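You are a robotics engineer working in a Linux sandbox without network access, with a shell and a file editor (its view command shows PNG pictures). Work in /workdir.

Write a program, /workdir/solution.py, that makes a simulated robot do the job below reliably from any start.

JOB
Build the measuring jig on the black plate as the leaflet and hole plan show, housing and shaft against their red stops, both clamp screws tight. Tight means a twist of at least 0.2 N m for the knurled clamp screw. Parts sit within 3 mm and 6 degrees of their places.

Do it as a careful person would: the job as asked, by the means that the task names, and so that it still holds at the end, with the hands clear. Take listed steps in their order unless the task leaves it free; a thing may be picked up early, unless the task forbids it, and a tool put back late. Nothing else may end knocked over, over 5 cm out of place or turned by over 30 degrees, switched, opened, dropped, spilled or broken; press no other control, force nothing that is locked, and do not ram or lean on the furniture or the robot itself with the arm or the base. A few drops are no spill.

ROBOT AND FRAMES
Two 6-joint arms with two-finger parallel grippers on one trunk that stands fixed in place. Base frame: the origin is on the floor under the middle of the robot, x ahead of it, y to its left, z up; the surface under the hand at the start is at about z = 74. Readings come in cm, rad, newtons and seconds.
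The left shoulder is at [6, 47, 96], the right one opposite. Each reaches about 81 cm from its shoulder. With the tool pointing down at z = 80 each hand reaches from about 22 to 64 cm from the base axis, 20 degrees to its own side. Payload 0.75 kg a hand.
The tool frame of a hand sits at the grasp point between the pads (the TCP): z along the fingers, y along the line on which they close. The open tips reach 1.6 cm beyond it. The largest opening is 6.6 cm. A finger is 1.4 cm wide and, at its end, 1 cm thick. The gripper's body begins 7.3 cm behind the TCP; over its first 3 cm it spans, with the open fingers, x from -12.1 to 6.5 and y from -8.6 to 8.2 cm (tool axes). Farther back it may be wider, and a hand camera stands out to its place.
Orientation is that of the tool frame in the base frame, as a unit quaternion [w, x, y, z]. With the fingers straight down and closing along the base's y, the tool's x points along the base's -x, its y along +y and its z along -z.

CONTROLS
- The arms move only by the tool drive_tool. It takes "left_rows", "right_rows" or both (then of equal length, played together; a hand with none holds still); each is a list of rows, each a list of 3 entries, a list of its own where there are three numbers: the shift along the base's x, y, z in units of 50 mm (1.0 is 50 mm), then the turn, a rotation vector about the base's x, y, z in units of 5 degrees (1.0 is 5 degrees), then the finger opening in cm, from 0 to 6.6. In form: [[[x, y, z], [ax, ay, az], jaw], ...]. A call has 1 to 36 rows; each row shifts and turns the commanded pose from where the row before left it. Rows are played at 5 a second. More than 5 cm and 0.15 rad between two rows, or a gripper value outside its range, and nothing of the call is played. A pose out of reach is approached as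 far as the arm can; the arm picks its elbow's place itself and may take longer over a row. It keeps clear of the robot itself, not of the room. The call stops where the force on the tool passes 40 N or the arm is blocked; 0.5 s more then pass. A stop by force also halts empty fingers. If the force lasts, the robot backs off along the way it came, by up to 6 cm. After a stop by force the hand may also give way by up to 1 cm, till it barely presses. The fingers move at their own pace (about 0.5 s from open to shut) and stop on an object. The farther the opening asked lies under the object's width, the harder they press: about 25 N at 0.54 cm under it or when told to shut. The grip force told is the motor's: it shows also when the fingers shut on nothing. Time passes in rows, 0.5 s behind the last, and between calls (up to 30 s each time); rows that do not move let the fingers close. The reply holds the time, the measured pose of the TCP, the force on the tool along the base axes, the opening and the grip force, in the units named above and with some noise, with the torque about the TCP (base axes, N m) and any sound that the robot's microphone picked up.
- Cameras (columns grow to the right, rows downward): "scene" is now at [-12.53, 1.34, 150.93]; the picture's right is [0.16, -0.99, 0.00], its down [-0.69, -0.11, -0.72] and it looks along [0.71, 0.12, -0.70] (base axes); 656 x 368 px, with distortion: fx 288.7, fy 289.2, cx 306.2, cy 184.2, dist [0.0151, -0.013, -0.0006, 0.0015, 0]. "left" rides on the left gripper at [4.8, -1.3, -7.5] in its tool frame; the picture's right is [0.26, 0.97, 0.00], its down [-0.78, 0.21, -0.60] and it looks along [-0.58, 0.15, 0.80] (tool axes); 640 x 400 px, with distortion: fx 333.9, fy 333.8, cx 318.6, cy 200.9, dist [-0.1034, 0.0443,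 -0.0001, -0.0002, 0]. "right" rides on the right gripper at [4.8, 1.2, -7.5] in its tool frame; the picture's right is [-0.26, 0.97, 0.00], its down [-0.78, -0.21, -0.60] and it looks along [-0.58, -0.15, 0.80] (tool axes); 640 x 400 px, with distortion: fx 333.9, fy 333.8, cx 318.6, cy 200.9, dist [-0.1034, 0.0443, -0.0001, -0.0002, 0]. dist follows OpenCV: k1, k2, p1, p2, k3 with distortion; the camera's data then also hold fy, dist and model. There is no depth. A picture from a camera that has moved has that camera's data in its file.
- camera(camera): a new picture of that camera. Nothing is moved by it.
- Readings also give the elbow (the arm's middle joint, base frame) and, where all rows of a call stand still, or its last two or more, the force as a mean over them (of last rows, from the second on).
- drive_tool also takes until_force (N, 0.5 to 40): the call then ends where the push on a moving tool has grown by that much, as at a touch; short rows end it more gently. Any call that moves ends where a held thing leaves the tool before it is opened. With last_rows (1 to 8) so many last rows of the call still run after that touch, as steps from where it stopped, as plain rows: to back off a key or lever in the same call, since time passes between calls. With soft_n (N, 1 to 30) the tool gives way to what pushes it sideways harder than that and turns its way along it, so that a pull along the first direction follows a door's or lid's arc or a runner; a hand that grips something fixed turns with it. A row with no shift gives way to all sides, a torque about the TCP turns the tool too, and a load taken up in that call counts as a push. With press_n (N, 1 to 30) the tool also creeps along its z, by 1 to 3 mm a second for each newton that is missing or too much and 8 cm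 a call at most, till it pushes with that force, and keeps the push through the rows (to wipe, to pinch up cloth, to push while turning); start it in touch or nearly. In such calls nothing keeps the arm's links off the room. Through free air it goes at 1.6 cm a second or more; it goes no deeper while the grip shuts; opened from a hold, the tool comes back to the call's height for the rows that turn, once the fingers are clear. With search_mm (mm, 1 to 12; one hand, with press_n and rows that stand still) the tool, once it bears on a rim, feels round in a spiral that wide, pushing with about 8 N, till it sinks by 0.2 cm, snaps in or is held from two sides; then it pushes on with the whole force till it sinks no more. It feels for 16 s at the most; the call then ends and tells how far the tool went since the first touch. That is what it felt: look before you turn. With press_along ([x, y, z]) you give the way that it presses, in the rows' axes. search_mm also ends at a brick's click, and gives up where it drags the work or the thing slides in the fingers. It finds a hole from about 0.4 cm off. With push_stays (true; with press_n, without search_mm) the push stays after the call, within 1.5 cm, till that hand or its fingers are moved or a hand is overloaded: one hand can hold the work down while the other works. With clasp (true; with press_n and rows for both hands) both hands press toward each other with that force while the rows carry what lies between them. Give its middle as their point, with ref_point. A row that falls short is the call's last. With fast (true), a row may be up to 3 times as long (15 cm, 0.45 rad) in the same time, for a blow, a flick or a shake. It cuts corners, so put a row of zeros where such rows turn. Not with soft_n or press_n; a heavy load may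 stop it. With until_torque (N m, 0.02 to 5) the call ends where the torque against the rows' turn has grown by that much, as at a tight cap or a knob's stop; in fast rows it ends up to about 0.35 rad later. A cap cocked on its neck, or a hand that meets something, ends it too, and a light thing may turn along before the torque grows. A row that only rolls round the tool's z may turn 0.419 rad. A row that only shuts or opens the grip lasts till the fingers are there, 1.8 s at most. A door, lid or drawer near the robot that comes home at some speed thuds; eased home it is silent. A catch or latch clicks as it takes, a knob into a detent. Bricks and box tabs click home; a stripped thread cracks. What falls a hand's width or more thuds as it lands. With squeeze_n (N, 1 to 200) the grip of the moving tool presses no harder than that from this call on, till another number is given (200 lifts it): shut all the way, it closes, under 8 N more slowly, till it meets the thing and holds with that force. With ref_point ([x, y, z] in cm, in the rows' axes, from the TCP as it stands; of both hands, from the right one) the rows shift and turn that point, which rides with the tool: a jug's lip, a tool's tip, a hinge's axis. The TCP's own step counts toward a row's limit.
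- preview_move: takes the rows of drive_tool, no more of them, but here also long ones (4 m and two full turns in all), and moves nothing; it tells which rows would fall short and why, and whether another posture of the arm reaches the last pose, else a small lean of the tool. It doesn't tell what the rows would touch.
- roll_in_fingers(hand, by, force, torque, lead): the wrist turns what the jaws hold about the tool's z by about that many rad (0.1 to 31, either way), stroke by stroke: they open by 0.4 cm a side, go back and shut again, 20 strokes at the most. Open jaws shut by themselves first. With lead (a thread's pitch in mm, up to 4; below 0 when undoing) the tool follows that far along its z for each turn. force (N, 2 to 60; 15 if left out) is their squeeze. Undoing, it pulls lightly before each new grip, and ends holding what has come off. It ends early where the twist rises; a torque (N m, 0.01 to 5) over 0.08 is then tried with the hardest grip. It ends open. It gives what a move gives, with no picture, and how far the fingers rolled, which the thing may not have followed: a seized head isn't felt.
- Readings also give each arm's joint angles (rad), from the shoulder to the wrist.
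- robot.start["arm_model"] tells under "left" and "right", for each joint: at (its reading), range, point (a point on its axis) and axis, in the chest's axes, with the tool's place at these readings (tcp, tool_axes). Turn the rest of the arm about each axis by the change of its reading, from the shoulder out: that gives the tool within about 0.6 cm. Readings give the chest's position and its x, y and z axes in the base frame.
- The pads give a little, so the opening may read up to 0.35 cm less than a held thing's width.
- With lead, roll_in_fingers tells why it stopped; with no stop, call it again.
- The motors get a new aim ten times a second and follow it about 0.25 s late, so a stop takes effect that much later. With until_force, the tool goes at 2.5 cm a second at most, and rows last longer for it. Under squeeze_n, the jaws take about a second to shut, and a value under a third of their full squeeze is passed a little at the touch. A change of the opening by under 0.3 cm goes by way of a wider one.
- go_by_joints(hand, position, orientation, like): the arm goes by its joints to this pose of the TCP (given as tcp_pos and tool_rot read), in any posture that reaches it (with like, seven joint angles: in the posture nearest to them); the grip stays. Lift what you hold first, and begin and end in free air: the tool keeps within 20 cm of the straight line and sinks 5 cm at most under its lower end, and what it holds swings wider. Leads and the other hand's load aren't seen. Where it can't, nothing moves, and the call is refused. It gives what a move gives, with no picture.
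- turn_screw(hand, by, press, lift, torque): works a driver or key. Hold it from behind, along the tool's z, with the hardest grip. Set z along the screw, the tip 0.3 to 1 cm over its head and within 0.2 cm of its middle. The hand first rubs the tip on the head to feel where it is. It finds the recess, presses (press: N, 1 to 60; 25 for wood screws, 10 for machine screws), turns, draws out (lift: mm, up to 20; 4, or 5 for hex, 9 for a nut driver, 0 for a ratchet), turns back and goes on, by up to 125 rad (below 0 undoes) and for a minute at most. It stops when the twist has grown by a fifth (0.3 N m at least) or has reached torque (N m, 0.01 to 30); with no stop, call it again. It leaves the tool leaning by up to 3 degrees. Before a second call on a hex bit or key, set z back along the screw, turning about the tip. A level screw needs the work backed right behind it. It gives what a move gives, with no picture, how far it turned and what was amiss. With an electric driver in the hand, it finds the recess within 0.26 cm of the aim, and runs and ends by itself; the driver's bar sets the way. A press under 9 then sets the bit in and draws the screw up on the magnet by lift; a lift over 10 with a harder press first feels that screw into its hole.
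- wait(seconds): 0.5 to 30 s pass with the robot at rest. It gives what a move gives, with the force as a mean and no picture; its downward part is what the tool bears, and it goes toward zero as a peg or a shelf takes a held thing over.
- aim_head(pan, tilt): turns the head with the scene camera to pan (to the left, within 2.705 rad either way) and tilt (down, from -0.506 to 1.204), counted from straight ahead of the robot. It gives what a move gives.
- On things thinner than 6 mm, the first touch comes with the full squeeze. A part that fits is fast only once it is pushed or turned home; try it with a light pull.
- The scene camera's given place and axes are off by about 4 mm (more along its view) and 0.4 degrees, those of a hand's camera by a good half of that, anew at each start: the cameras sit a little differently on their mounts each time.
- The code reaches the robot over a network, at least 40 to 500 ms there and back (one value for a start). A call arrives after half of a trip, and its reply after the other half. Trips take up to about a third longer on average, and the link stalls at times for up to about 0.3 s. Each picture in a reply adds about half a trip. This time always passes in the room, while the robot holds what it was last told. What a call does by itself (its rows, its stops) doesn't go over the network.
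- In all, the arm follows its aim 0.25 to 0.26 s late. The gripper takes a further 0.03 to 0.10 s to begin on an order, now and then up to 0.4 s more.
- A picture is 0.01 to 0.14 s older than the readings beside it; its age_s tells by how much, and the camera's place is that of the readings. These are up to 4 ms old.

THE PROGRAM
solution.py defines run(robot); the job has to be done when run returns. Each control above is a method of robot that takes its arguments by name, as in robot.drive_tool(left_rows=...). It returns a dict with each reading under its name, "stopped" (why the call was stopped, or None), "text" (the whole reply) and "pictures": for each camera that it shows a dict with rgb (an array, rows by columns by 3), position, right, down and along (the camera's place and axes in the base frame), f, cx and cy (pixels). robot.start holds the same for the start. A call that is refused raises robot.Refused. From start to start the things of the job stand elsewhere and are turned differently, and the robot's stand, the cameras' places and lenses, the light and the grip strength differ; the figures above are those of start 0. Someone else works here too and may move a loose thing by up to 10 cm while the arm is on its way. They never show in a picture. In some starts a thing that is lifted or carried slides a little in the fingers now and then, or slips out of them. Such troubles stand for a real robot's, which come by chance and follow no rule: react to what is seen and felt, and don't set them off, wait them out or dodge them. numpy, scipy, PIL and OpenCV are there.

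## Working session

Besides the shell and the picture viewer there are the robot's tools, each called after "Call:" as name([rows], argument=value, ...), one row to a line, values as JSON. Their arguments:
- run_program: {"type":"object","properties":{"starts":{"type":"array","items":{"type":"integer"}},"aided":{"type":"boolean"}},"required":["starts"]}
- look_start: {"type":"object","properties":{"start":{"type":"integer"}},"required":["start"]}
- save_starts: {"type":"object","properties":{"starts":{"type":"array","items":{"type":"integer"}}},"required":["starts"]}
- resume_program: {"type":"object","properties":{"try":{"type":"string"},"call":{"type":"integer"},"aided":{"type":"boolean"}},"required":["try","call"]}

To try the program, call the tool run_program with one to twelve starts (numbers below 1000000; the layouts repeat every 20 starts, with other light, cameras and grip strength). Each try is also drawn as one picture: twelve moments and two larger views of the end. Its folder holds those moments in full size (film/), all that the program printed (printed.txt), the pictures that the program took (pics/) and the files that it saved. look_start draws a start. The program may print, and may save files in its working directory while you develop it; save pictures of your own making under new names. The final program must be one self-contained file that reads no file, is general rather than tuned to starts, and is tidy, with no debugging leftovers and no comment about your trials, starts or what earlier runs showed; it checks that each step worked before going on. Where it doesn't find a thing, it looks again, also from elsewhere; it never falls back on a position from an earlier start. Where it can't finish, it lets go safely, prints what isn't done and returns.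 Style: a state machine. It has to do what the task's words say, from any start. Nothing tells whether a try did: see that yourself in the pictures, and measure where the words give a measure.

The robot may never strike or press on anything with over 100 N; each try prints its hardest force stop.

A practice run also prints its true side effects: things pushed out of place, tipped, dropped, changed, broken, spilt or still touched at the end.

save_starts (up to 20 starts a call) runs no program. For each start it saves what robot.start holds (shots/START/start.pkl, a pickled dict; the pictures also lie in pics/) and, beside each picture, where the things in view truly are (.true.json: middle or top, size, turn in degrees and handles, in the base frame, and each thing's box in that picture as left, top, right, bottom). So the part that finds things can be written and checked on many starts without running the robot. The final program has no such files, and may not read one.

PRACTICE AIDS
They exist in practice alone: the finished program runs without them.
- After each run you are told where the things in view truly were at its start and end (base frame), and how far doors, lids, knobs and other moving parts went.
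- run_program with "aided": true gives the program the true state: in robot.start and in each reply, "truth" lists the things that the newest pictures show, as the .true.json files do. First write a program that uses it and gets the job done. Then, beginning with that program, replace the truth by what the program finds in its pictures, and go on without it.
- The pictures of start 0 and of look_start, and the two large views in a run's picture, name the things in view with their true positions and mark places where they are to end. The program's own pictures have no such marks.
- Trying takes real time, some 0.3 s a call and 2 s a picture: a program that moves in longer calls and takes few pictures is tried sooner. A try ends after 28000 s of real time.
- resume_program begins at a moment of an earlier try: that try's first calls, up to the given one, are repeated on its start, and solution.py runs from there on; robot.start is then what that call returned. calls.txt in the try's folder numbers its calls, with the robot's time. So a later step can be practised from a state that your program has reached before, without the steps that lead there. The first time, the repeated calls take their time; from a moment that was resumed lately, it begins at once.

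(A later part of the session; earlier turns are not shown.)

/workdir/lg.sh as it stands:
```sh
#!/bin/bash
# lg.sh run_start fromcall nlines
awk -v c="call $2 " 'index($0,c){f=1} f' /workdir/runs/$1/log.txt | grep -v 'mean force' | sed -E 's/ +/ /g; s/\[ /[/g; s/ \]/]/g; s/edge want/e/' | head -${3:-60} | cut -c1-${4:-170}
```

```bash
cd /workdir; cat src/s42_kinds.py; cat fx.py | head -60
```

```text
# ---------------------------------------------------------------------------------------------
# The kinds of things, the ways to hold them, and their places in the jig
# ---------------------------------------------------------------------------------------------

UPRIGHT, ON_SIDE, ON_FACE, UPSIDE_DOWN = np.eye(4), turn(Y, 90 * DEG), turn(X, 90 * DEG), turn(Y, np.pi)
FINGERS_DOWN = turn(Y, np.pi)
ROUND, HALF_TURNS = turn(Z, np.arange(0, 360, 15) * DEG), turn(Z, [0, np.pi])
RANDOM = np.random.default_rng(1)
PAD = np.array([0.25, 0.0, 1.0])
JAW_ROOM = 1.2
STOP_LEAN = 0.06
SCREW_STANDING, SCREW_NEARLY_DOWN, SCREW_SEATED, THREAD_PITCH = 4.8, 4.3, 4.1, 0.125
LEANS = np.union1d(np.linspace(-135, 135, 25), [-39.5, 39.5])
TOPPLING = shift(z=-SCREW_STANDING) @ ROUND[::3] @ turn(Y, 0.15) @ shift(z=SCREW_STANDING)
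STEEP, ANY_LEAN = LEANS[np.abs(LEANS) < 50], np.union1d(LEANS, np.linspace(-168.75, 180, 32))


def grips(x, z, width, cost=0.0, spins=(0,), leans=LEANS, shorts=(0, 0.35, 0.62)):
    """The (tool pose, width, cost) of ways to take a thing by this point of it. The fingers close
    along its y, turned by a spin; they lean away from its z, and hold it more or less near their ends."""
    return [(shift(x, 0, z) @ turn(Z, spin * DEG) @ turn(Y, lean * DEG) @ FINGERS_DOWN @ shift(*-PAD) @ shift(z=-short),
             width, cost + risk)
            for spin in spins for lean in leans for short, risk in zip(shorts, (0, 0.4, 1.2))]


class Kind:
    """`lies` are the ways in which it comes to rest, `twins` the poses in which it looks the same.
    Its `stances` are the twins and, at a cost, poses `askew` from which it rights itself."""

    def __init__(self, name, shape, colour, count, lies, twins, holds=(), spigot=0.0, mass=0.03, askew=()):
        self.name, self.shape, self.colour, self.count = name, shape, colour, count
        self.lies, self.twins, self.spigot, self.mass = lies, np.array(twins), spigot, mass
        self.round, self.loose = len(twins) > 2, len(holds) > 0
        self.stances = np.vstack([self.twins] + [self.twins @ pose for pose in askew])
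        self.stance_costs = np.where(np.arange(len(self.stances)) < len(twins), 0.0, 2.5)
        points = RANDOM.uniform(shape.corners.min(0) - 1.3, shape.corners.max(0) + 1.3, (12000, 3))
        depth = -shape.distance(points)
        self.filling = points[(depth > 0.05) & (depth < 0.4)][:90]
        self.halo = points[(depth < -0.3) & (depth > -1.0)][:90]
        self.feet = shape.skin[RANDOM.permutation(len(shape.skin))[:70]]
        holds = [hold for hold in holds if shape.distance(apply(hold[0], hand_points(hold[1] + 0.1)[0])).min() > 0]
        self.holds, self.widths, self.hold_costs = (np.array([hold[k] for hold in holds]) for k in range(3))

    def levelled(self, pose):
        """The same pose; for a round thing, turned about its axis till its y is level."""
        return pose @ turn(Z, np.arctan2(pose[Z, Y], pose[Z, X])) if self.round else pose

    def nearest_twin(self, pose, other):
        """Of the poses that look like this one, the one that is turned most like the other."""
        poses = pose @ self.twins
        best = poses[np.einsum('tij,ij->t', poses[:, :3, :3], other[:3, :3]).argmax()]
        rest = inverse(best) @ other
        return best @ turn(Z, np.arctan2(rest[Y, X] - rest[X, Y], rest[X, X] + rest[Y, Y])) if self.round else best


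class Thing:
    """`seat` is the place in the jig that it has been put in, if any; `tight` is for screws."""

    def __init__(self, kind, pose):
        self.kind, self.shape, self.pose = kind, kind.shape, pose
        self.seat, self.tight = None, False
        self.mishaps, self.mendings, self.rescues = 0, 0, 0

    def middle(self):
        return apply(self.pose, self.shape.centre[None])[0]

    def threaded(self):
        return self.kind is SCREWS and self.seat is not None and self.pose[Z, 3] < SCREW_STANDING - 0.15


PIN_RACKS = Kind('pin rack', PIN_RACK, 'grey', 1, [UPRIGHT], HALF_TURNS)
SCREW_RACKS = Kind('screw rack', SCREW_RACK, 'grey', 1, [UPRIGHT], HALF_TURNS)
CRADLES = Kind('cradle', CRADLE, 'grey', 1, [UPRIGHT], HALF_TURNS)
RESTS = Kind('rest post', REST, 'blue', 3, [UPRIGHT, ON_SIDE, UPSIDE_DOWN], ROUND, grips(0, 1.2, 1.8, leans=ANY_LEAN), 1.2)
STOPS = Kind('stop pin', STOP, 'red', 4, [UPRIGHT, ON_SIDE], ROUND, grips(0, 2.0, 1.2) + grips(0, 3.3, 1.2, 0.4), 1.2)
HEELS = Kind('heel post', HEEL, 'green', 2, [UPRIGHT, ON_SIDE], ROUND, grips(0, 1.6, 1.6) + grips(0, 2.4, 1.6, 0.3), 1.2)
BALLS = Kind('reference ball', BALL, 'grey', 1, [UPRIGHT, ON_SIDE], ROUND,
             grips(0, 1.05, 1.8, leans=LEANS[np.abs(LEANS) > 30]) + grips(0, 1.05, 1.8, 1.5, leans=STEEP), 1.2)
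VEES = Kind('vee block', VEE, 'grey', 2, [UPRIGHT, ON_SIDE, ON_FACE, UPSIDE_DOWN], HALF_TURNS,
            grips(0, 1.2, 1.4, 0, [0], ANY_LEAN) + grips(0, 1.5, 2.8, 0.2, [90], ANY_LEAN)
            + grips(0, 2.2, 2.8, 0.4, [90]), 1.2, 0.07)
SHAFTS = Kind('shaft', SHAFT, 'yellow', 1, [ON_SIDE], np.vstack([ROUND, UPSIDE_DOWN @ ROUND]),
              grips(0, 0, 2.4, leans=90 + STEEP), mass=0.23)
HOUSINGS = Kind('housing', HOUSING, 'grey', 1, [UPRIGHT], [UPRIGHT],
                grips(0, 2.45, 3.5, 0, range(0, 360, 15), STEEP, [0]), mass=0.26)
STRAPS = Kind('strap', STRAP, 'yellow', 2, [UPRIGHT, ON_FACE], [UPRIGHT, shift(z=1) @ turn(X, np.pi)],
              sum((grips(x, 0.97, 1.8, cost, [0, 180], STEEP, [0, 0.2])
                   for x, cost in ((2, 0), (3.1, 0.5), (0, 0.7), (-2.2, 1.5))), [])
              + [(shift(z=0.5) @ ON_FACE @ hold, *rest)
                 for x in (-1.2, 1.4) for hold, *rest in grips(x, 0.8, 1.0, 0, [0, 180], STEEP, [0])],
              mass=0.08, askew=shift(z=0.5) @ turn(X, [-0.1, 0.1]) @ shift(z=-0.5))
SCREWS = Kind('clamp screw', SCREW, 'grey', 2, [turn(Y, 81 * DEG), UPSIDE_DOWN], ROUND,
              grips(0, 1.5, 2.6, leans=ANY_LEAN), 3.7, 0.07)
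LOOKALIKES = [(PIN_RACKS,), (HOUSINGS, CRADLES, SCREW_RACKS), (STOPS,), (RESTS,), (HEELS,), (SHAFTS, STRAPS),
              (HOUSINGS, CRADLES, SCREW_RACKS), (BALLS, SCREWS, VEES)]
ALL_KINDS = list(dict.fromkeys(sum(LOOKALIKES, ())))


class Seat:
    """A pose for a thing. Its point `tip` leads the way; it enters a hole (or takes a pin) by `depth`. The
    thing comes down from `hover` above that, and in the end it is pushed along `push` against the `stops`."""

    def __init__(self, kind, pose, name, tip, depth=0.0, hover=1.2, push=(0, 0, 0), stops=()):
        self.kind, self.pose, self.name, self.stops = kind, pose, name, stops
        self.tip, self.depth, self.hover, self.push = shift(*tip), depth, hover, np.array(push, float)

    def miss(self, pose):
        """The step from this seat to a thing's pose."""
        return gap(self.kind.nearest_twin(self.pose, pose), pose)

    def gaps(self, pose):
        """How far a thing in this pose stays from each stop; below 0 it leans on the stop."""
        stops = np.reshape([HOLES[hole] + 2.8 * UP for hole in self.stops], (-1, 3))
        return self.kind.shape.distance(apply(inverse(pose), stops)) - 0.6

    def takes(self, pose, slack=0.0):
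        """Whether a thing in this pose sits well enough, and against the stops."""
        miss = self.miss(pose)
        return (length(miss[:3]) < 0.22 + slack and length(miss[3:]) < 4 * DEG + slack / 2
                and (self.gaps(pose) < 0.06 + slack / 2).all())

    def is_near(self, pose):
        """Whether a thing in this pose only needs a shove."""
        return len(self.stops) > 0 and (np.abs(self.miss(pose)) < [0.7, 0.7, 0.2, 0.06, 0.06, 0.14]).all()

    def bears(self, other):
        """Whether the thing in the other seat rests or leans on the thing in this one."""
        return JIG.index(other) > JIG.index(self) and any(
            one.kind.shape.distance(apply(inverse(one.pose) @ two.pose, two.kind.shape.skin)).min() < 0.2
            for one, two in ((self, other), (other, self)))


def in_hole(kind, hole, yaw=0.0):
    return Seat(kind, shift(*HOLES[hole]) @ turn(Z, yaw * DEG), hole, (0, 0, -kind.spigot), kind.spigot)


def on_heel(hole, yaw):
    return Seat(STRAPS, shift(*HOLES[hole]) @ shift(z=3.2) @ turn(Z, yaw * DEG), hole, (3, 0, 0), 0.6)


def on_thread(hole):
    """A screw that stands on the mouth of its thread."""
    return Seat(SCREWS, shift(*HOLES[hole]) @ shift(z=SCREW_STANDING), hole, (0, 0, -SCREW_STANDING), 4.2)


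# The hole plan, in the order of the leaflet's steps.
JIG = ([in_hole(RESTS, hole) for hole in ('B3', 'B5', 'C4')]
       + [in_hole(STOPS, hole) for hole in ('A3', 'A5', 'A9', 'C2')]
       + [in_hole(HEELS, hole) for hole in ('B7', 'E4')]
       + [in_hole(BALLS, 'E1'), in_hole(VEES, 'B9', 90), in_hole(VEES, 'D9', 90),
          Seat(SHAFTS, shift(0.37, -12, 3.0) @ ON_SIDE, 'the vees', (0, 0, 0), hover=2.7, push=(1, 0, 0), stops=['A9']),
          Seat(HOUSINGS, shift(3.0, 4.3, 2.0) @ turn(Z, -90 * DEG), 'the rests', (0, 0, 0), hover=3.0,
               push=(1, 1, 0), stops=['A3', 'A5', 'C2']),
          on_heel('B6', -90), on_heel('D4', 180), on_thread('B6'), on_thread('D4')])
# replay recorded fits: from fx import *; F=fits('014_start20'); show(F[k])
from fake import *
import dv,os,cv2
G=dv.__dict__; _f=G['fit']; _v=View.__init__; exec(open('/workdir/src/xh.py').read(),G); G['fit']=_f; View.__init__=_v; G['LOG']=print
def picture(run,pid):
    names=sorted([n for n in os.listdir('/workdir/runs/%s/pics'%run) if n.endswith('png') and not n.startswith('000_')],key=lambda n:int(n.split('_')[0])); n='/workdir/runs/%s/pics/'%run+names[pid-1]
    p=json.load(open(n[:-3]+'json')); p['rgb']=cv2.imread(n)[...,::-1].copy(); return p
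def fits(run):
    f=open('/workdir/runs/%s/fits.pkl'%run,'rb'); out=[]
    try:
        while 1: out.append((run,)+G['loads'](pickle.load(f)))
    except EOFError: return out
def views(rec): return [View(picture(rec[0],pid),pose,fg,sl) for pid,pose,fg,sl in rec[4]]
def sname(s): return [k for k,v in G.items() if v is s][0]
def show(rec,pose=None,size=200,scale=2,k=-1): return overlay(views(rec)[k],[(rec[2],rec[7][0] if pose is None else pose)],size,scale,bodies=rec[5][1] if len(rec[5])>1 else ())
def state(run,n): return G['loads'](open('/workdir/runs/%s/st/%d.pkl'%(run,n),'rb').read(),Fake(pickle.load(open('/workdir/runs/%s/st/start'%run,'rb'))))[0]
def save(ims,cols=3,name='/workdir/v.png'):
    h=max(i.shape[0] for i in ims); w=max(i.shape[1] for i in ims); S=np.zeros((h*-(-len(ims)//cols),w*cols,3),np.uint8)
    for k,i in enumerate(ims): S[k//cols*h:k//cols*h+i.shape[0],k%cols*w:k%cols*w+i.shape[1]]=i
    cv2.imwrite(name,S[...,::-1])
def pics(run): return sorted([n for n in os.listdir('/workdir/runs/%s/pics'%run) if n.endswith('png') and not n.startswith('000_')],key=lambda n:int(n.split('_')[0]))
def hand_view(c,run,pid):
    side=pics(run)[pid-1][:-4].split('_')[1]
    if side=='scene': return None
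    p=picture(run,pid); a=[a for a in c.arms if a.side==side][0]; v=HandView.__new__(HandView)
    v.picture,v.arm,v.joints,v.opening=p,a,backward(inverse(a.shoulder)@camera_pose(p)@inverse(a.mount)),6.6; View.__init__(v,p,np.eye(4)); v.update(); return v
def survey(run,last,first=1):
    c=state(run,min(int(n[:-4]) for n in os.listdir('/workdir/runs/%s/st'%run) if n[0]!='s')).cell
    c.views=[v for v in (hand_view(c,run,k) for k in range(first,last+1)) if v]; return c
```

```bash
cd /workdir; ./lg.sh 025_start102 1425 45; echo; echo =====119; ./lg.sh 025_start119 187 70; echo ====116;  ./lg.sh 025_start116 1951 16;  echo ====106;  ./lg.sh 025_start106 1737 16
```

```text
[choose] call 1425 pic 253 sim 2684 real 2375 cpu 61 
[fetch] call 1425 pic 253 sim 2684 real 2375 cpu 62 strap [-9.91 -45.16 -1.75] > the mat right cost 11.7 lean 0c w1.8
 sync True [-0.65 -0.06 -2.2 -0.11 2.3 -0.46] [0.18 -0.93 -1.23 1.52 1.66 2.47 1.03 4.12 -5.2 -1.86 -1.67 0.58]
 locate ['0.95', '0.98', '0.99'] [0.12 0.18 0.74 0.01 0.01 -0.04] [-9.9 -45.14 -2.17]
 locate ['0.96', '0.86', '0.99', '0.99'] [-0.32 0. 0.28 -0.04 -0.02 0.02] [-9.93 -45.14 -2.14]
 e [-0.47 0.81 -3.71] left [1.32 0.52 0.15 0.16 -0.3 -0.] F [-5.1, 0.8, 2.9] dq [0.35 0.7 -2.24 2.86 -2.29 -1.34] True 0.0
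 e [1.32 0.52 0.15] left [-0.82 0.21 0.42 0.03 0.13 0.1] F [2.3, -0.9, -1.0] dq [0.71 -1.85 2.62 -0.93 0.58 -0.22] True 0.0
 locate ['0.96', '0.99', '0.99'] [-0.05 -0.05 -0.21 -0.03 -0.01 0.03] [-9.93 -45.15 -2.17]
 off [0.13 0. -0.07 -0. 0.14 -0.]
 grip [0.13 0. -0.07 -0. 0.14 -0.] 1.7 1.8 26.7
 e [-0.08 0.02 8.03] left [0.22 -0.05 0.22 -0.06 -0.03 0.05] F [3.4, -0.5, -5.1] dq [0.49 -0.2 -0.54 -1.53 0.62 0.8] False 0.0
 truth [-10. -45.2 -0.7] yaw 29.0 tilt 180 est-true [0.66 0.55 -9.66]
[put] call 1438 pic 256 sim 2706 real 2394 cpu 62 lean 0c
 sync True [0.25 -1.61 -1.91 -0.11 3.5 0.51] [0.31 -0.93 -3.33 3.3 -2.45 2.47 1.1 2.32 1.88 -1.2 -1.67 -0.38]
 no rings 15
 in hand 0.93 0.93 17.4 [0.57 -0.86 0.3 0.53 -0.02 0.95] 1.7
 e [0.14 1.49 -7.] left [1.28 -0.55 -0.08 0.32 0.08 0.15] F [-5.8, -0.3, 2.8] dq [-2.52 0.61 -1.31 3.7 -3.49 -6.68] False 0.0
 e [1.28 -0.55 -3.84] left [0.65 -0.6 0.49 0.3 0.07 -0.03] F [-4.7, 0.9, 3.7] dq [-2.64 -2.67 2.55 3.44 -5.42 -4.3] False 0.0
 e [0.65 -0.6 -3.] left [-1.28 -0.53 -1.51 0.32 0.64 -0.15] F [0.2, 0.7, 2.5] dq [-2.99 4.21 -1.32 4.43 4.06 -3.3] False 0.0
 e [-1.28 -0.53 -3.] left [-0.49 -0.31 -0.8 0.34 0.38 -0.16] F [-3.9, 0.6, 5.2] dq [-2.68 1.32 0.87 5.31 -1.01 -3.73] False 0.0
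 e [-0.49 -0.31 -3.] left [-1.47 -0.37 -2.68 0.31 0.63 -0.16] F [-4.7, 0.5, 8.4] dq [-2.54 6.3 0.05 4.31 0. -2.77] False 0.0
 e [-1.47 -0.37 -5.] left [-1.93 -0.31 -4.92 0.34 0.79 -0.17] F [-5.8, 0.2, 12.9] dq [-2.75 11.94 -0.67 5.36 -2.13 -3.73] False 0.0
 laid -0.20 [2. 0.28 -2.02 -0.34 -0.79 0.17]
 no rings 40
 locate ['0.95', '0.98', '0.98'] [-0.11 -0.99 0.05 0.24 0.7 0.17] [-9.82 -45.07 -2.21]
 truth [-9.9 -45.1 -1.5] yaw 60.0 tilt 180 est-true [0.84 0.29 -2.12]
[choose] call 1454 pic 258 sim 2732 real 2424 cpu 62 
[fetch] call 1454 pic 258 sim 2732 real 2424 cpu 62 strap [-9.82 -45.07 -1.71] > the mat right cost 11.4 lean 0d w1.8
 sync True [-0.78 -0.2 -3.64 0.55 -0.55 -0.95] [0.31 -0.9 -0.78 3.3 -1.44 -0.11 0.4 5.14 -3.13 -0.11 -0.45 -0.38]
 locate ['0.95', '0.98', '0.98'] [0.03 0.16 0.25 0. -0.01 0.02] [-9.81 -45.06 -2.19]
 locate ['0.96', '0.87', '0.99', '0.99'] [-0.1 -0.1 0.16 -0.02 -0.03 -0.05] [-9.82 -45.06 -2.17]
 e [0.12 0.25 -2.94] left [1.1 0.28 0.64 -0.03 -0.33 -0.02] F [-3.0, 0.8, 3.5] dq [1.41 -2.04 1.05 -2.02 -5.25 4.09] True 0.0
 e [1.1 0.28 0.64] left [0.03 0.18 0.98 0.03 -0.01 0.12] F [2.1, -0.2, -0.9] dq [0.06 -0.51 -0.54 1.11 1.51 -3.] True 0.0
 locate ['0.95', '0.98', '0.98'] [-0.02 -0.07 -0.15 -0.01 -0.03 -0.02] [-9.83 -45.07 -2.18]
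 off [-1.2 0. -0.68 0. -0.03 0.]
 grip [-1.2 0. -0.68 0. -0.03 0.] 1.69 1.8 27.0
 e [-0.07 0.01 8.03] left [-0.28 0.04 0.91 -0.02 0.1 -0.11] F [4.6, -0.6, -5.2] dq [0.25 -1.65 -0.82 -0.65 4.64 2.93] False 0.0
 truth [-9.8 -45.1 -0.7] yaw 60.0 tilt 180 est-true [-0.26 0.29 -9.85]
[put] call 1467 pic 261 sim 2754 real 2441 cpu 63 lean 0c
 sync True [0.59 -0.6 -1.06 -1.88 0.49 1.55] [-0.87 -0.9 1.48 1.68 -0.66 1.53 0.44 2.5 -3.43 -0.11 -2.07 -0.75]
 no rings 15
 in hand 0.94 0.94 17.1 [0.48 -0.9 -0.16 0.56 -0.12 0.04] 1.69
 e [0.37 2.19 -7.] left [0.87 0.24 1.1 0.06 0.18 -0.06] F [-3.4, -0.3, 3.0] dq [1.01 -3.72 1.92 -1.15 -3.85 2.84] False 0.0
 e [0.87 0.24 -3.] left [0.09 0.01 0.45 0.01 0.29 0.06] F [-3.1, 0.0, 1.3] dq [0.2 -1.96 1.71 -0.28 -1.68 -1.11] False 0.0
 e [0.09 0.01 -3.] left [0.5 0.09 -1.09 0. 0.29 0.05] F [-2.8, -0.3, 5.4] dq [0.48 3.42 -1.85 -0.48 -1.96 -0.19] False 0.0

=====119
[choose] call 187 pic 37 sim 347 real 277 cpu 15 
 rough holds 40
[fetch] call 187 pic 37 sim 347 real 278 cpu 16 strap [-4.78 -49.44 -1.11] > the mat right cost 0.0 lean 2d w1.0
 sync True [-1.85 -7.8 13.23 3.14 -8.03 -6.09] [-1.12 0.04 -2.83 -0.76 0.44 0.99 -0.73 0.79 -0.03 1.45 6.41 1.56]
 locate ['0.77', '0.83', '0.83'] [0.34 0.29 -0.2 1.8 1.2 -0.04] [-5.04 -49.01 -1.15]
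 locate ['0.86', '0.85', '0.87', '0.87'] [-0.19 -0.04 0.12 -0.04 -0.02 0.03] [-5.06 -49.01 -1.13]
 e [-0.02 -0.23 -2.97] left [0.88 -0.24 1.08 -0.03 -0.23 -0.12] F [-3.6, 0.4, 2.3] dq [-0.83 -3.48 1.85 0.97 -4.47 -0.41] True 0.0
 locate ['0.87', '0.90', '0.90'] [0.06 0.11 -0.21 0. 0.01 0.01] [-5.05 -49. -1.15]
 off [-0.89 0. -0.86 0. 0.02 0.]
 grip [-0.89 0. -0.86 0. 0.02 0.] 0.96 1.0 32.9
 e [-0.09 0. 7.97] left [1.63 0.01 -0.22 -0.07 -0.49 0.1] F [2.9, -0.3, -5.6] dq [0.76 -0.65 1.7 -1.51 -9.82 0.19] False 0.0
 truth [-4.8 -49.4 -0.3] yaw 35.0 tilt 90 est-true [0.4 -0.08 -8.54]
[put] call 200 pic 40 sim 373 real 298 cpu 16 lean 34c
 sync True [-0.22 -1.44 -2.6 0.01 4.04 -0.27] [-1.52 0.04 -1.26 -2.13 -3.61 -1.19 -0.11 -0.58 -1.25 2.08 6.41 0.54]
 no rings 5
 in hand 0.95 0.95 12.8 [-0.03 0.08 0.1 0.34 -0.27 0.1] 0.96
 e [-3.29 0.16 -7.] left [1.07 -0.24 0.83 -0.08 -0.09 -0.12] F [-10.2, 0.1, 2.9] dq [-0.79 0.84 -5.6 0.46 3.59 1.9] False 0.0
 e [1.07 -0.24 -3.] left [-0.5 -0.21 0.2 0.07 0.42 -0.15] F [-5.7, 0.7, 2.9] dq [-1.28 -0.07 0.34 1.43 2.04 -0.17] False 0.0
 e [-0.5 -0.21 -3.] left [-1.15 -0.13 -0.47 0.01 0.67 -0.04] F [-4.6, 0.0, 4.2] dq [-0.25 2.21 0.08 -0.26 3.7 -0.19] False 0.0
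 e [-1.15 -0.13 -3.] left [-1.25 -0.13 -2.9 0.01 0.67 -0.05] F [-2.2, -0.2, 8.1] dq [-0.33 6.26 0.73 -0.12 -1.82 -0.13] False 0.0
 e [-1.25 -0.13 -5.] left [-1.45 -0.13 -4.9 0.01 0.67 -0.05] F [-4.9, -0.1, 10.7] dq [-0.34 9.65 1.43 -0.11 -6.01 -0.11] False 0.0
 laid -0.10 [1.42 0.13 -1.07 -0.01 -0.67 0.05]
 no rings 28
 locate ['0.69'] [1.75 -5.6 -0.86 -0.27 -8.09 0.83] [-5.13 -50.55 -0.9]
 truth [-5.2 -50.1 -1.1] yaw 91.0 tilt 90 est-true [5.25 -4.41 -0.1]
[choose] call 215 pic 42 sim 396 real 322 cpu 17 
 rough holds 47
[sweep] call 215 pic 42 sim 396 real 331 cpu 25 strap [-4.68 -50.54 -1.11] [-2.6 -0.04 0.]
 sync True [-0.26 -5.7 1.3 0.1 -0.97 -0.31] [-1.52 -5.1 6.64 0.65 -1.73 0.05 -0.19 0.79 -1.25 1.69 1.22 0.04]
 e [1.28 -0.95 -3.58] left [-0.12 -0.72 0.5 0.16 0.19 -0.29] F [-2.3, -0.5, 2.6] dq [-2.34 -2.36 2.47 2.02 -1.96 2.15] True 0.0
 truth [-5.8 -50.2 -1.1] yaw 96.0 tilt 90 est-true [-1.75 -3.6 -0.1]
[choose] call 224 pic 42 sim 426 real 346 cpu 25 
[search] call 224 pic 42 sim 426 real 346 cpu 25 
 sync True [-2.4 -0.42 -2.14 0.06 -0.29 -2.44] [-2.9 -2.94 0.64 1.76 -2.4 -1.99 -1.59 1.07 -1.37 -0.34 1.86 -0.01]
 sync True [-1.9 -10.77 19.57 -0.56 -12.18 -5.8] [-1.08 -2.94 -2.5 1.76 -2.4 -1.99 -1.59 2.22 -1.37 -0.88 2.94 0.5]
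search 0 2 [] []
[choose] call 233 pic 44 sim 446 real 361 cpu 25 
 rough holds 40
[fetch] call 233 pic 44 sim 446 real 362 cpu 26 strap [-5.91 -50.21 -1.12] > the mat right cost 0.0 lean 1d w1.0
 sync True [1.16 1.49 0.62 0.96 2.22 0.11] [-1.08 0.3 -2.5 -1.33 -2.4 0.66 -0.24 2.22 -0.05 -0.88 3.04 0.5]
 locate ['0.95', '0.95', '0.95'] [-0.17 0.34 -0.18 -0.06 -2.43 -0.35] [-6.42 -50.23 -1.13]
 locate ['0.89', '0.94', '0.86', '0.87'] [-0.03 2. -0.55 -177.63 -18.81 -6.92] [-6.43 -50.03 -1.18]
SETBACK the strap has shifted 
 truth [-5.8 -50.2 -1.1] yaw 96.0 tilt 90 est-true [-1.3 2.23 -0.53]
[recover] call 240 pic 46 sim 459 real 372 cpu 26 
[choose] call 240 pic 46 sim 459 real 372 cpu 26 
 rough holds 39
[sweep] call 240 pic 46 sim 459 real 380 cpu 34 strap [-5.93 -49.98 -1.15] [-2.02 1.63 0.]
 sync True [-0. -2.02 0.34 -1.07 -2.72 -0.72] [-0.37 1.7 -0.33 -1.18 -2.08 -0.84 -0.78 2.03 0.64 0.94 3.04 2.55]
 e [0.57 0.04 -3.42] left [-0.05 -0.23 0.36 -0.16 0.02 0.25] F [-3.7, 1.1, 3.2] dq [0.83 -1.33 0.95 -4.08 -0.55 -0.79] True 0.0
 truth [-6.7 -49.2 -1.1] yaw 81.0 tilt 90 est-true [-2.41 0.41 -0.53]
[choose] call 249 pic 46 sim 491 real 396 cpu 34 
[search] call 249 pic 46 sim 491 real 396 cpu 34 
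 sync True [-0.08 1.31 -9.19 -0.22 5.06 -0.01] [-1.8 -0.11 -2.51 -1.18 -4.48 -3.18 -1.03 0.71 1.46 1.04 1.25 4.89]
 sync True [9.11 3.45 1.32 -1.54 6.73 9.02] [-1.8 0.51 -2.51 1.42 -0.48 -5.46 0.41 0.71 -1.36 1.04 1.25 4.89]
search 0 2 [] []
[choose] call 259 pic 48 sim 515 real 412 cpu 35 
 rough holds 40
[sweep] call 259 pic 48 sim 515 real 420 cpu 42 strap [-6.81 -49.22 -1.16] [-2.57 0.42 0.]
 sync True [-3.82 -5.21 13.05 -0.97 -6.12 -8.77] [-0.6 0.51 -0.96 1.42 -0.48 -5.46 0.41 0.86 -1.36 2.44 1.3 2.81]
 e [-0.24 0.34 -4.54] left [0.35 0.24 0.22 -0.02 -0.22 0.04] F [-2.3, 0.0, 3.0] dq [0.7 -1.84 2.65 -0.21 -5.1 0.4] True 0.0
 truth [-8.1 -49.1 -1.1] yaw 86.0 tilt 90 est-true [0.08 0.91 -0.6]
[choose] call 267 pic 48 sim 540 real 435 cpu 42 
[search] call 267 pic 48 sim 540 real 435 cpu 42 
 sync True [-0.89 -0.03 -2.77 1.66 1.49 -3.21] [2.02 -2.27 1.53 -1.14 -3.38 -2.67 1.46 1.02 -0.41 2.44 0.19 5.92]
 sync True [-2.31 -8.65 23.91 -0.08 -11.19 -6.96] [1.14 -2.27 7.04 -1.14 -3.38 -2.67 1.46 -2.41 -0.41 3.17 -0.2 3.57]
search 0 2 [] []
[choose] call 276 pic 50 sim 557 real 450 cpu 43 
 rough holds 40
[sweep] call 276 pic 50 sim 557 real 458 cpu 51 strap [-8.24 -49.13 -1.14] [-2.47 -0.82 0.]
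====116
[choose] call 1951 pic 353 sim 2947 real 2768 cpu 97 
 rough holds 40
[fetch] call 1951 pic 353 sim 2947 real 2769 cpu 98 strap [-1.2 -30.22 -1.17] > the mat right cost 0.0 lean 3c w1.0
 sync True [-2.5 -3.14 5.28 -4.16 -0.76 0.5] [-1.16 1.53 -2.06 0.62 -0.34 -0.51 0.97 1.64 -0.49 3.44 1.76 2.13]
 locate ['0.73', '0.82', '0.82'] [0.64 -0.19 -0.42 1.7 -2.04 0.02] [-0.75 -29.92 -1.23]
 locate ['0.80', '0.82', '0.85', '0.86'] [-6.21 -8.27 -1.01 0.14 0.12 178.97] [-0.6 -30.11 -1.34]
SETBACK the strap has shifted 
 truth [-1.2 -30.2 -1.1] yaw -50.0 tilt 90 est-true [2.14 -2.27 -2.35]
[recover] call 1958 pic 355 sim 2959 real 2777 cpu 98 
[choose] call 1958 pic 355 sim 2959 real 2777 cpu 98 
 rough holds 40
[sweep] call 1958 pic 355 sim 2959 real 2783 cpu 104 strap [-0.99 -30.43 -1.34] [0.77 -2.48 0.]
 sync True [-0.79 -0.69 -0.2 1.26 -0.81 -1.52] [-1.08 1.53 0.47 0.2 0.49 2.84 0.17 3.42 -2.73 0.28 1.76 -0.61]
 e [-0.15 -0.48 -4.44] left [0.82 0.49 -0.08 0.21 -0.23 0.06] F [-1.6, -1.2, 2.4] dq [0. -0.48 1.31 -1.87 -6.62 0.81] True 0.0
 truth [-0.1 -31.6 -1.1] yaw -48.0 tilt 90 est-true [-5.03 -0.7 -2.35]
[choose] call 1967 pic 355 sim 2982 real 2795 cpu 104 
====106
[choose] call 1737 pic 300 sim 3096 real 2709 cpu 67 
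 rough holds 45
[fetch] call 1737 pic 300 sim 3096 real 2710 cpu 67 strap [-15.13 -18.02 -1.15] > the mat right cost 0.0 lean 1d w1.0
 sync True [3.58 -3.75 5.63 -4.38 -3.29 4.1] [0.33 -1.09 2.25 -1.36 3.99 0.65 3.24 3.71 -3.6 3.25 2.05 2.59]
 locate ['0.93', '0.67', '0.68'] [1.19 -1.71 -0.79 0.15 -3.99 -0.03] [-15.5 -18.26 -1.23]
 locate ['0.96', '0.95', '0.81'] [0.69 0.56 -1.17 0.64 -4.02 0.02] [-15.44 -18.2 -1.35]
SETBACK the strap has shifted 
 truth [-15.1 -18.2 -1.1] yaw 98.0 tilt 90 est-true [1.54 0.68 -1.74]
[recover] call 1744 pic 302 sim 3107 real 2718 cpu 67 
[choose] call 1744 pic 302 sim 3107 real 2718 cpu 67 
 rough holds 46
[sweep] call 1744 pic 302 sim 3107 real 2724 cpu 73 strap [-14.95 -18.13 -1.27] [2.24 1.32 0.]
 sync True [0.27 -0.03 -1.91 0.2 1.95 -0.1] [-0.73 -1.09 3.89 1.17 -1.97 -0.32 1.71 1. 0.21 2.11 1.04 0.17]
 e [1.42 0.4 -3.8] left [1.04 0.9 0.62 0.22 0.07 0.14] F [-1.2, -1.2, 3.0] dq [-2.1 -1.73 0.25 4.54 -5.21 -8.03] True 0.0
 truth [-14.3 -18. -1.1] yaw 82.0 tilt 90 est-true [4.75 5.26 -1.74]
[choose] call 1753 pic 302 sim 3131 real 2736 cpu 73 
```

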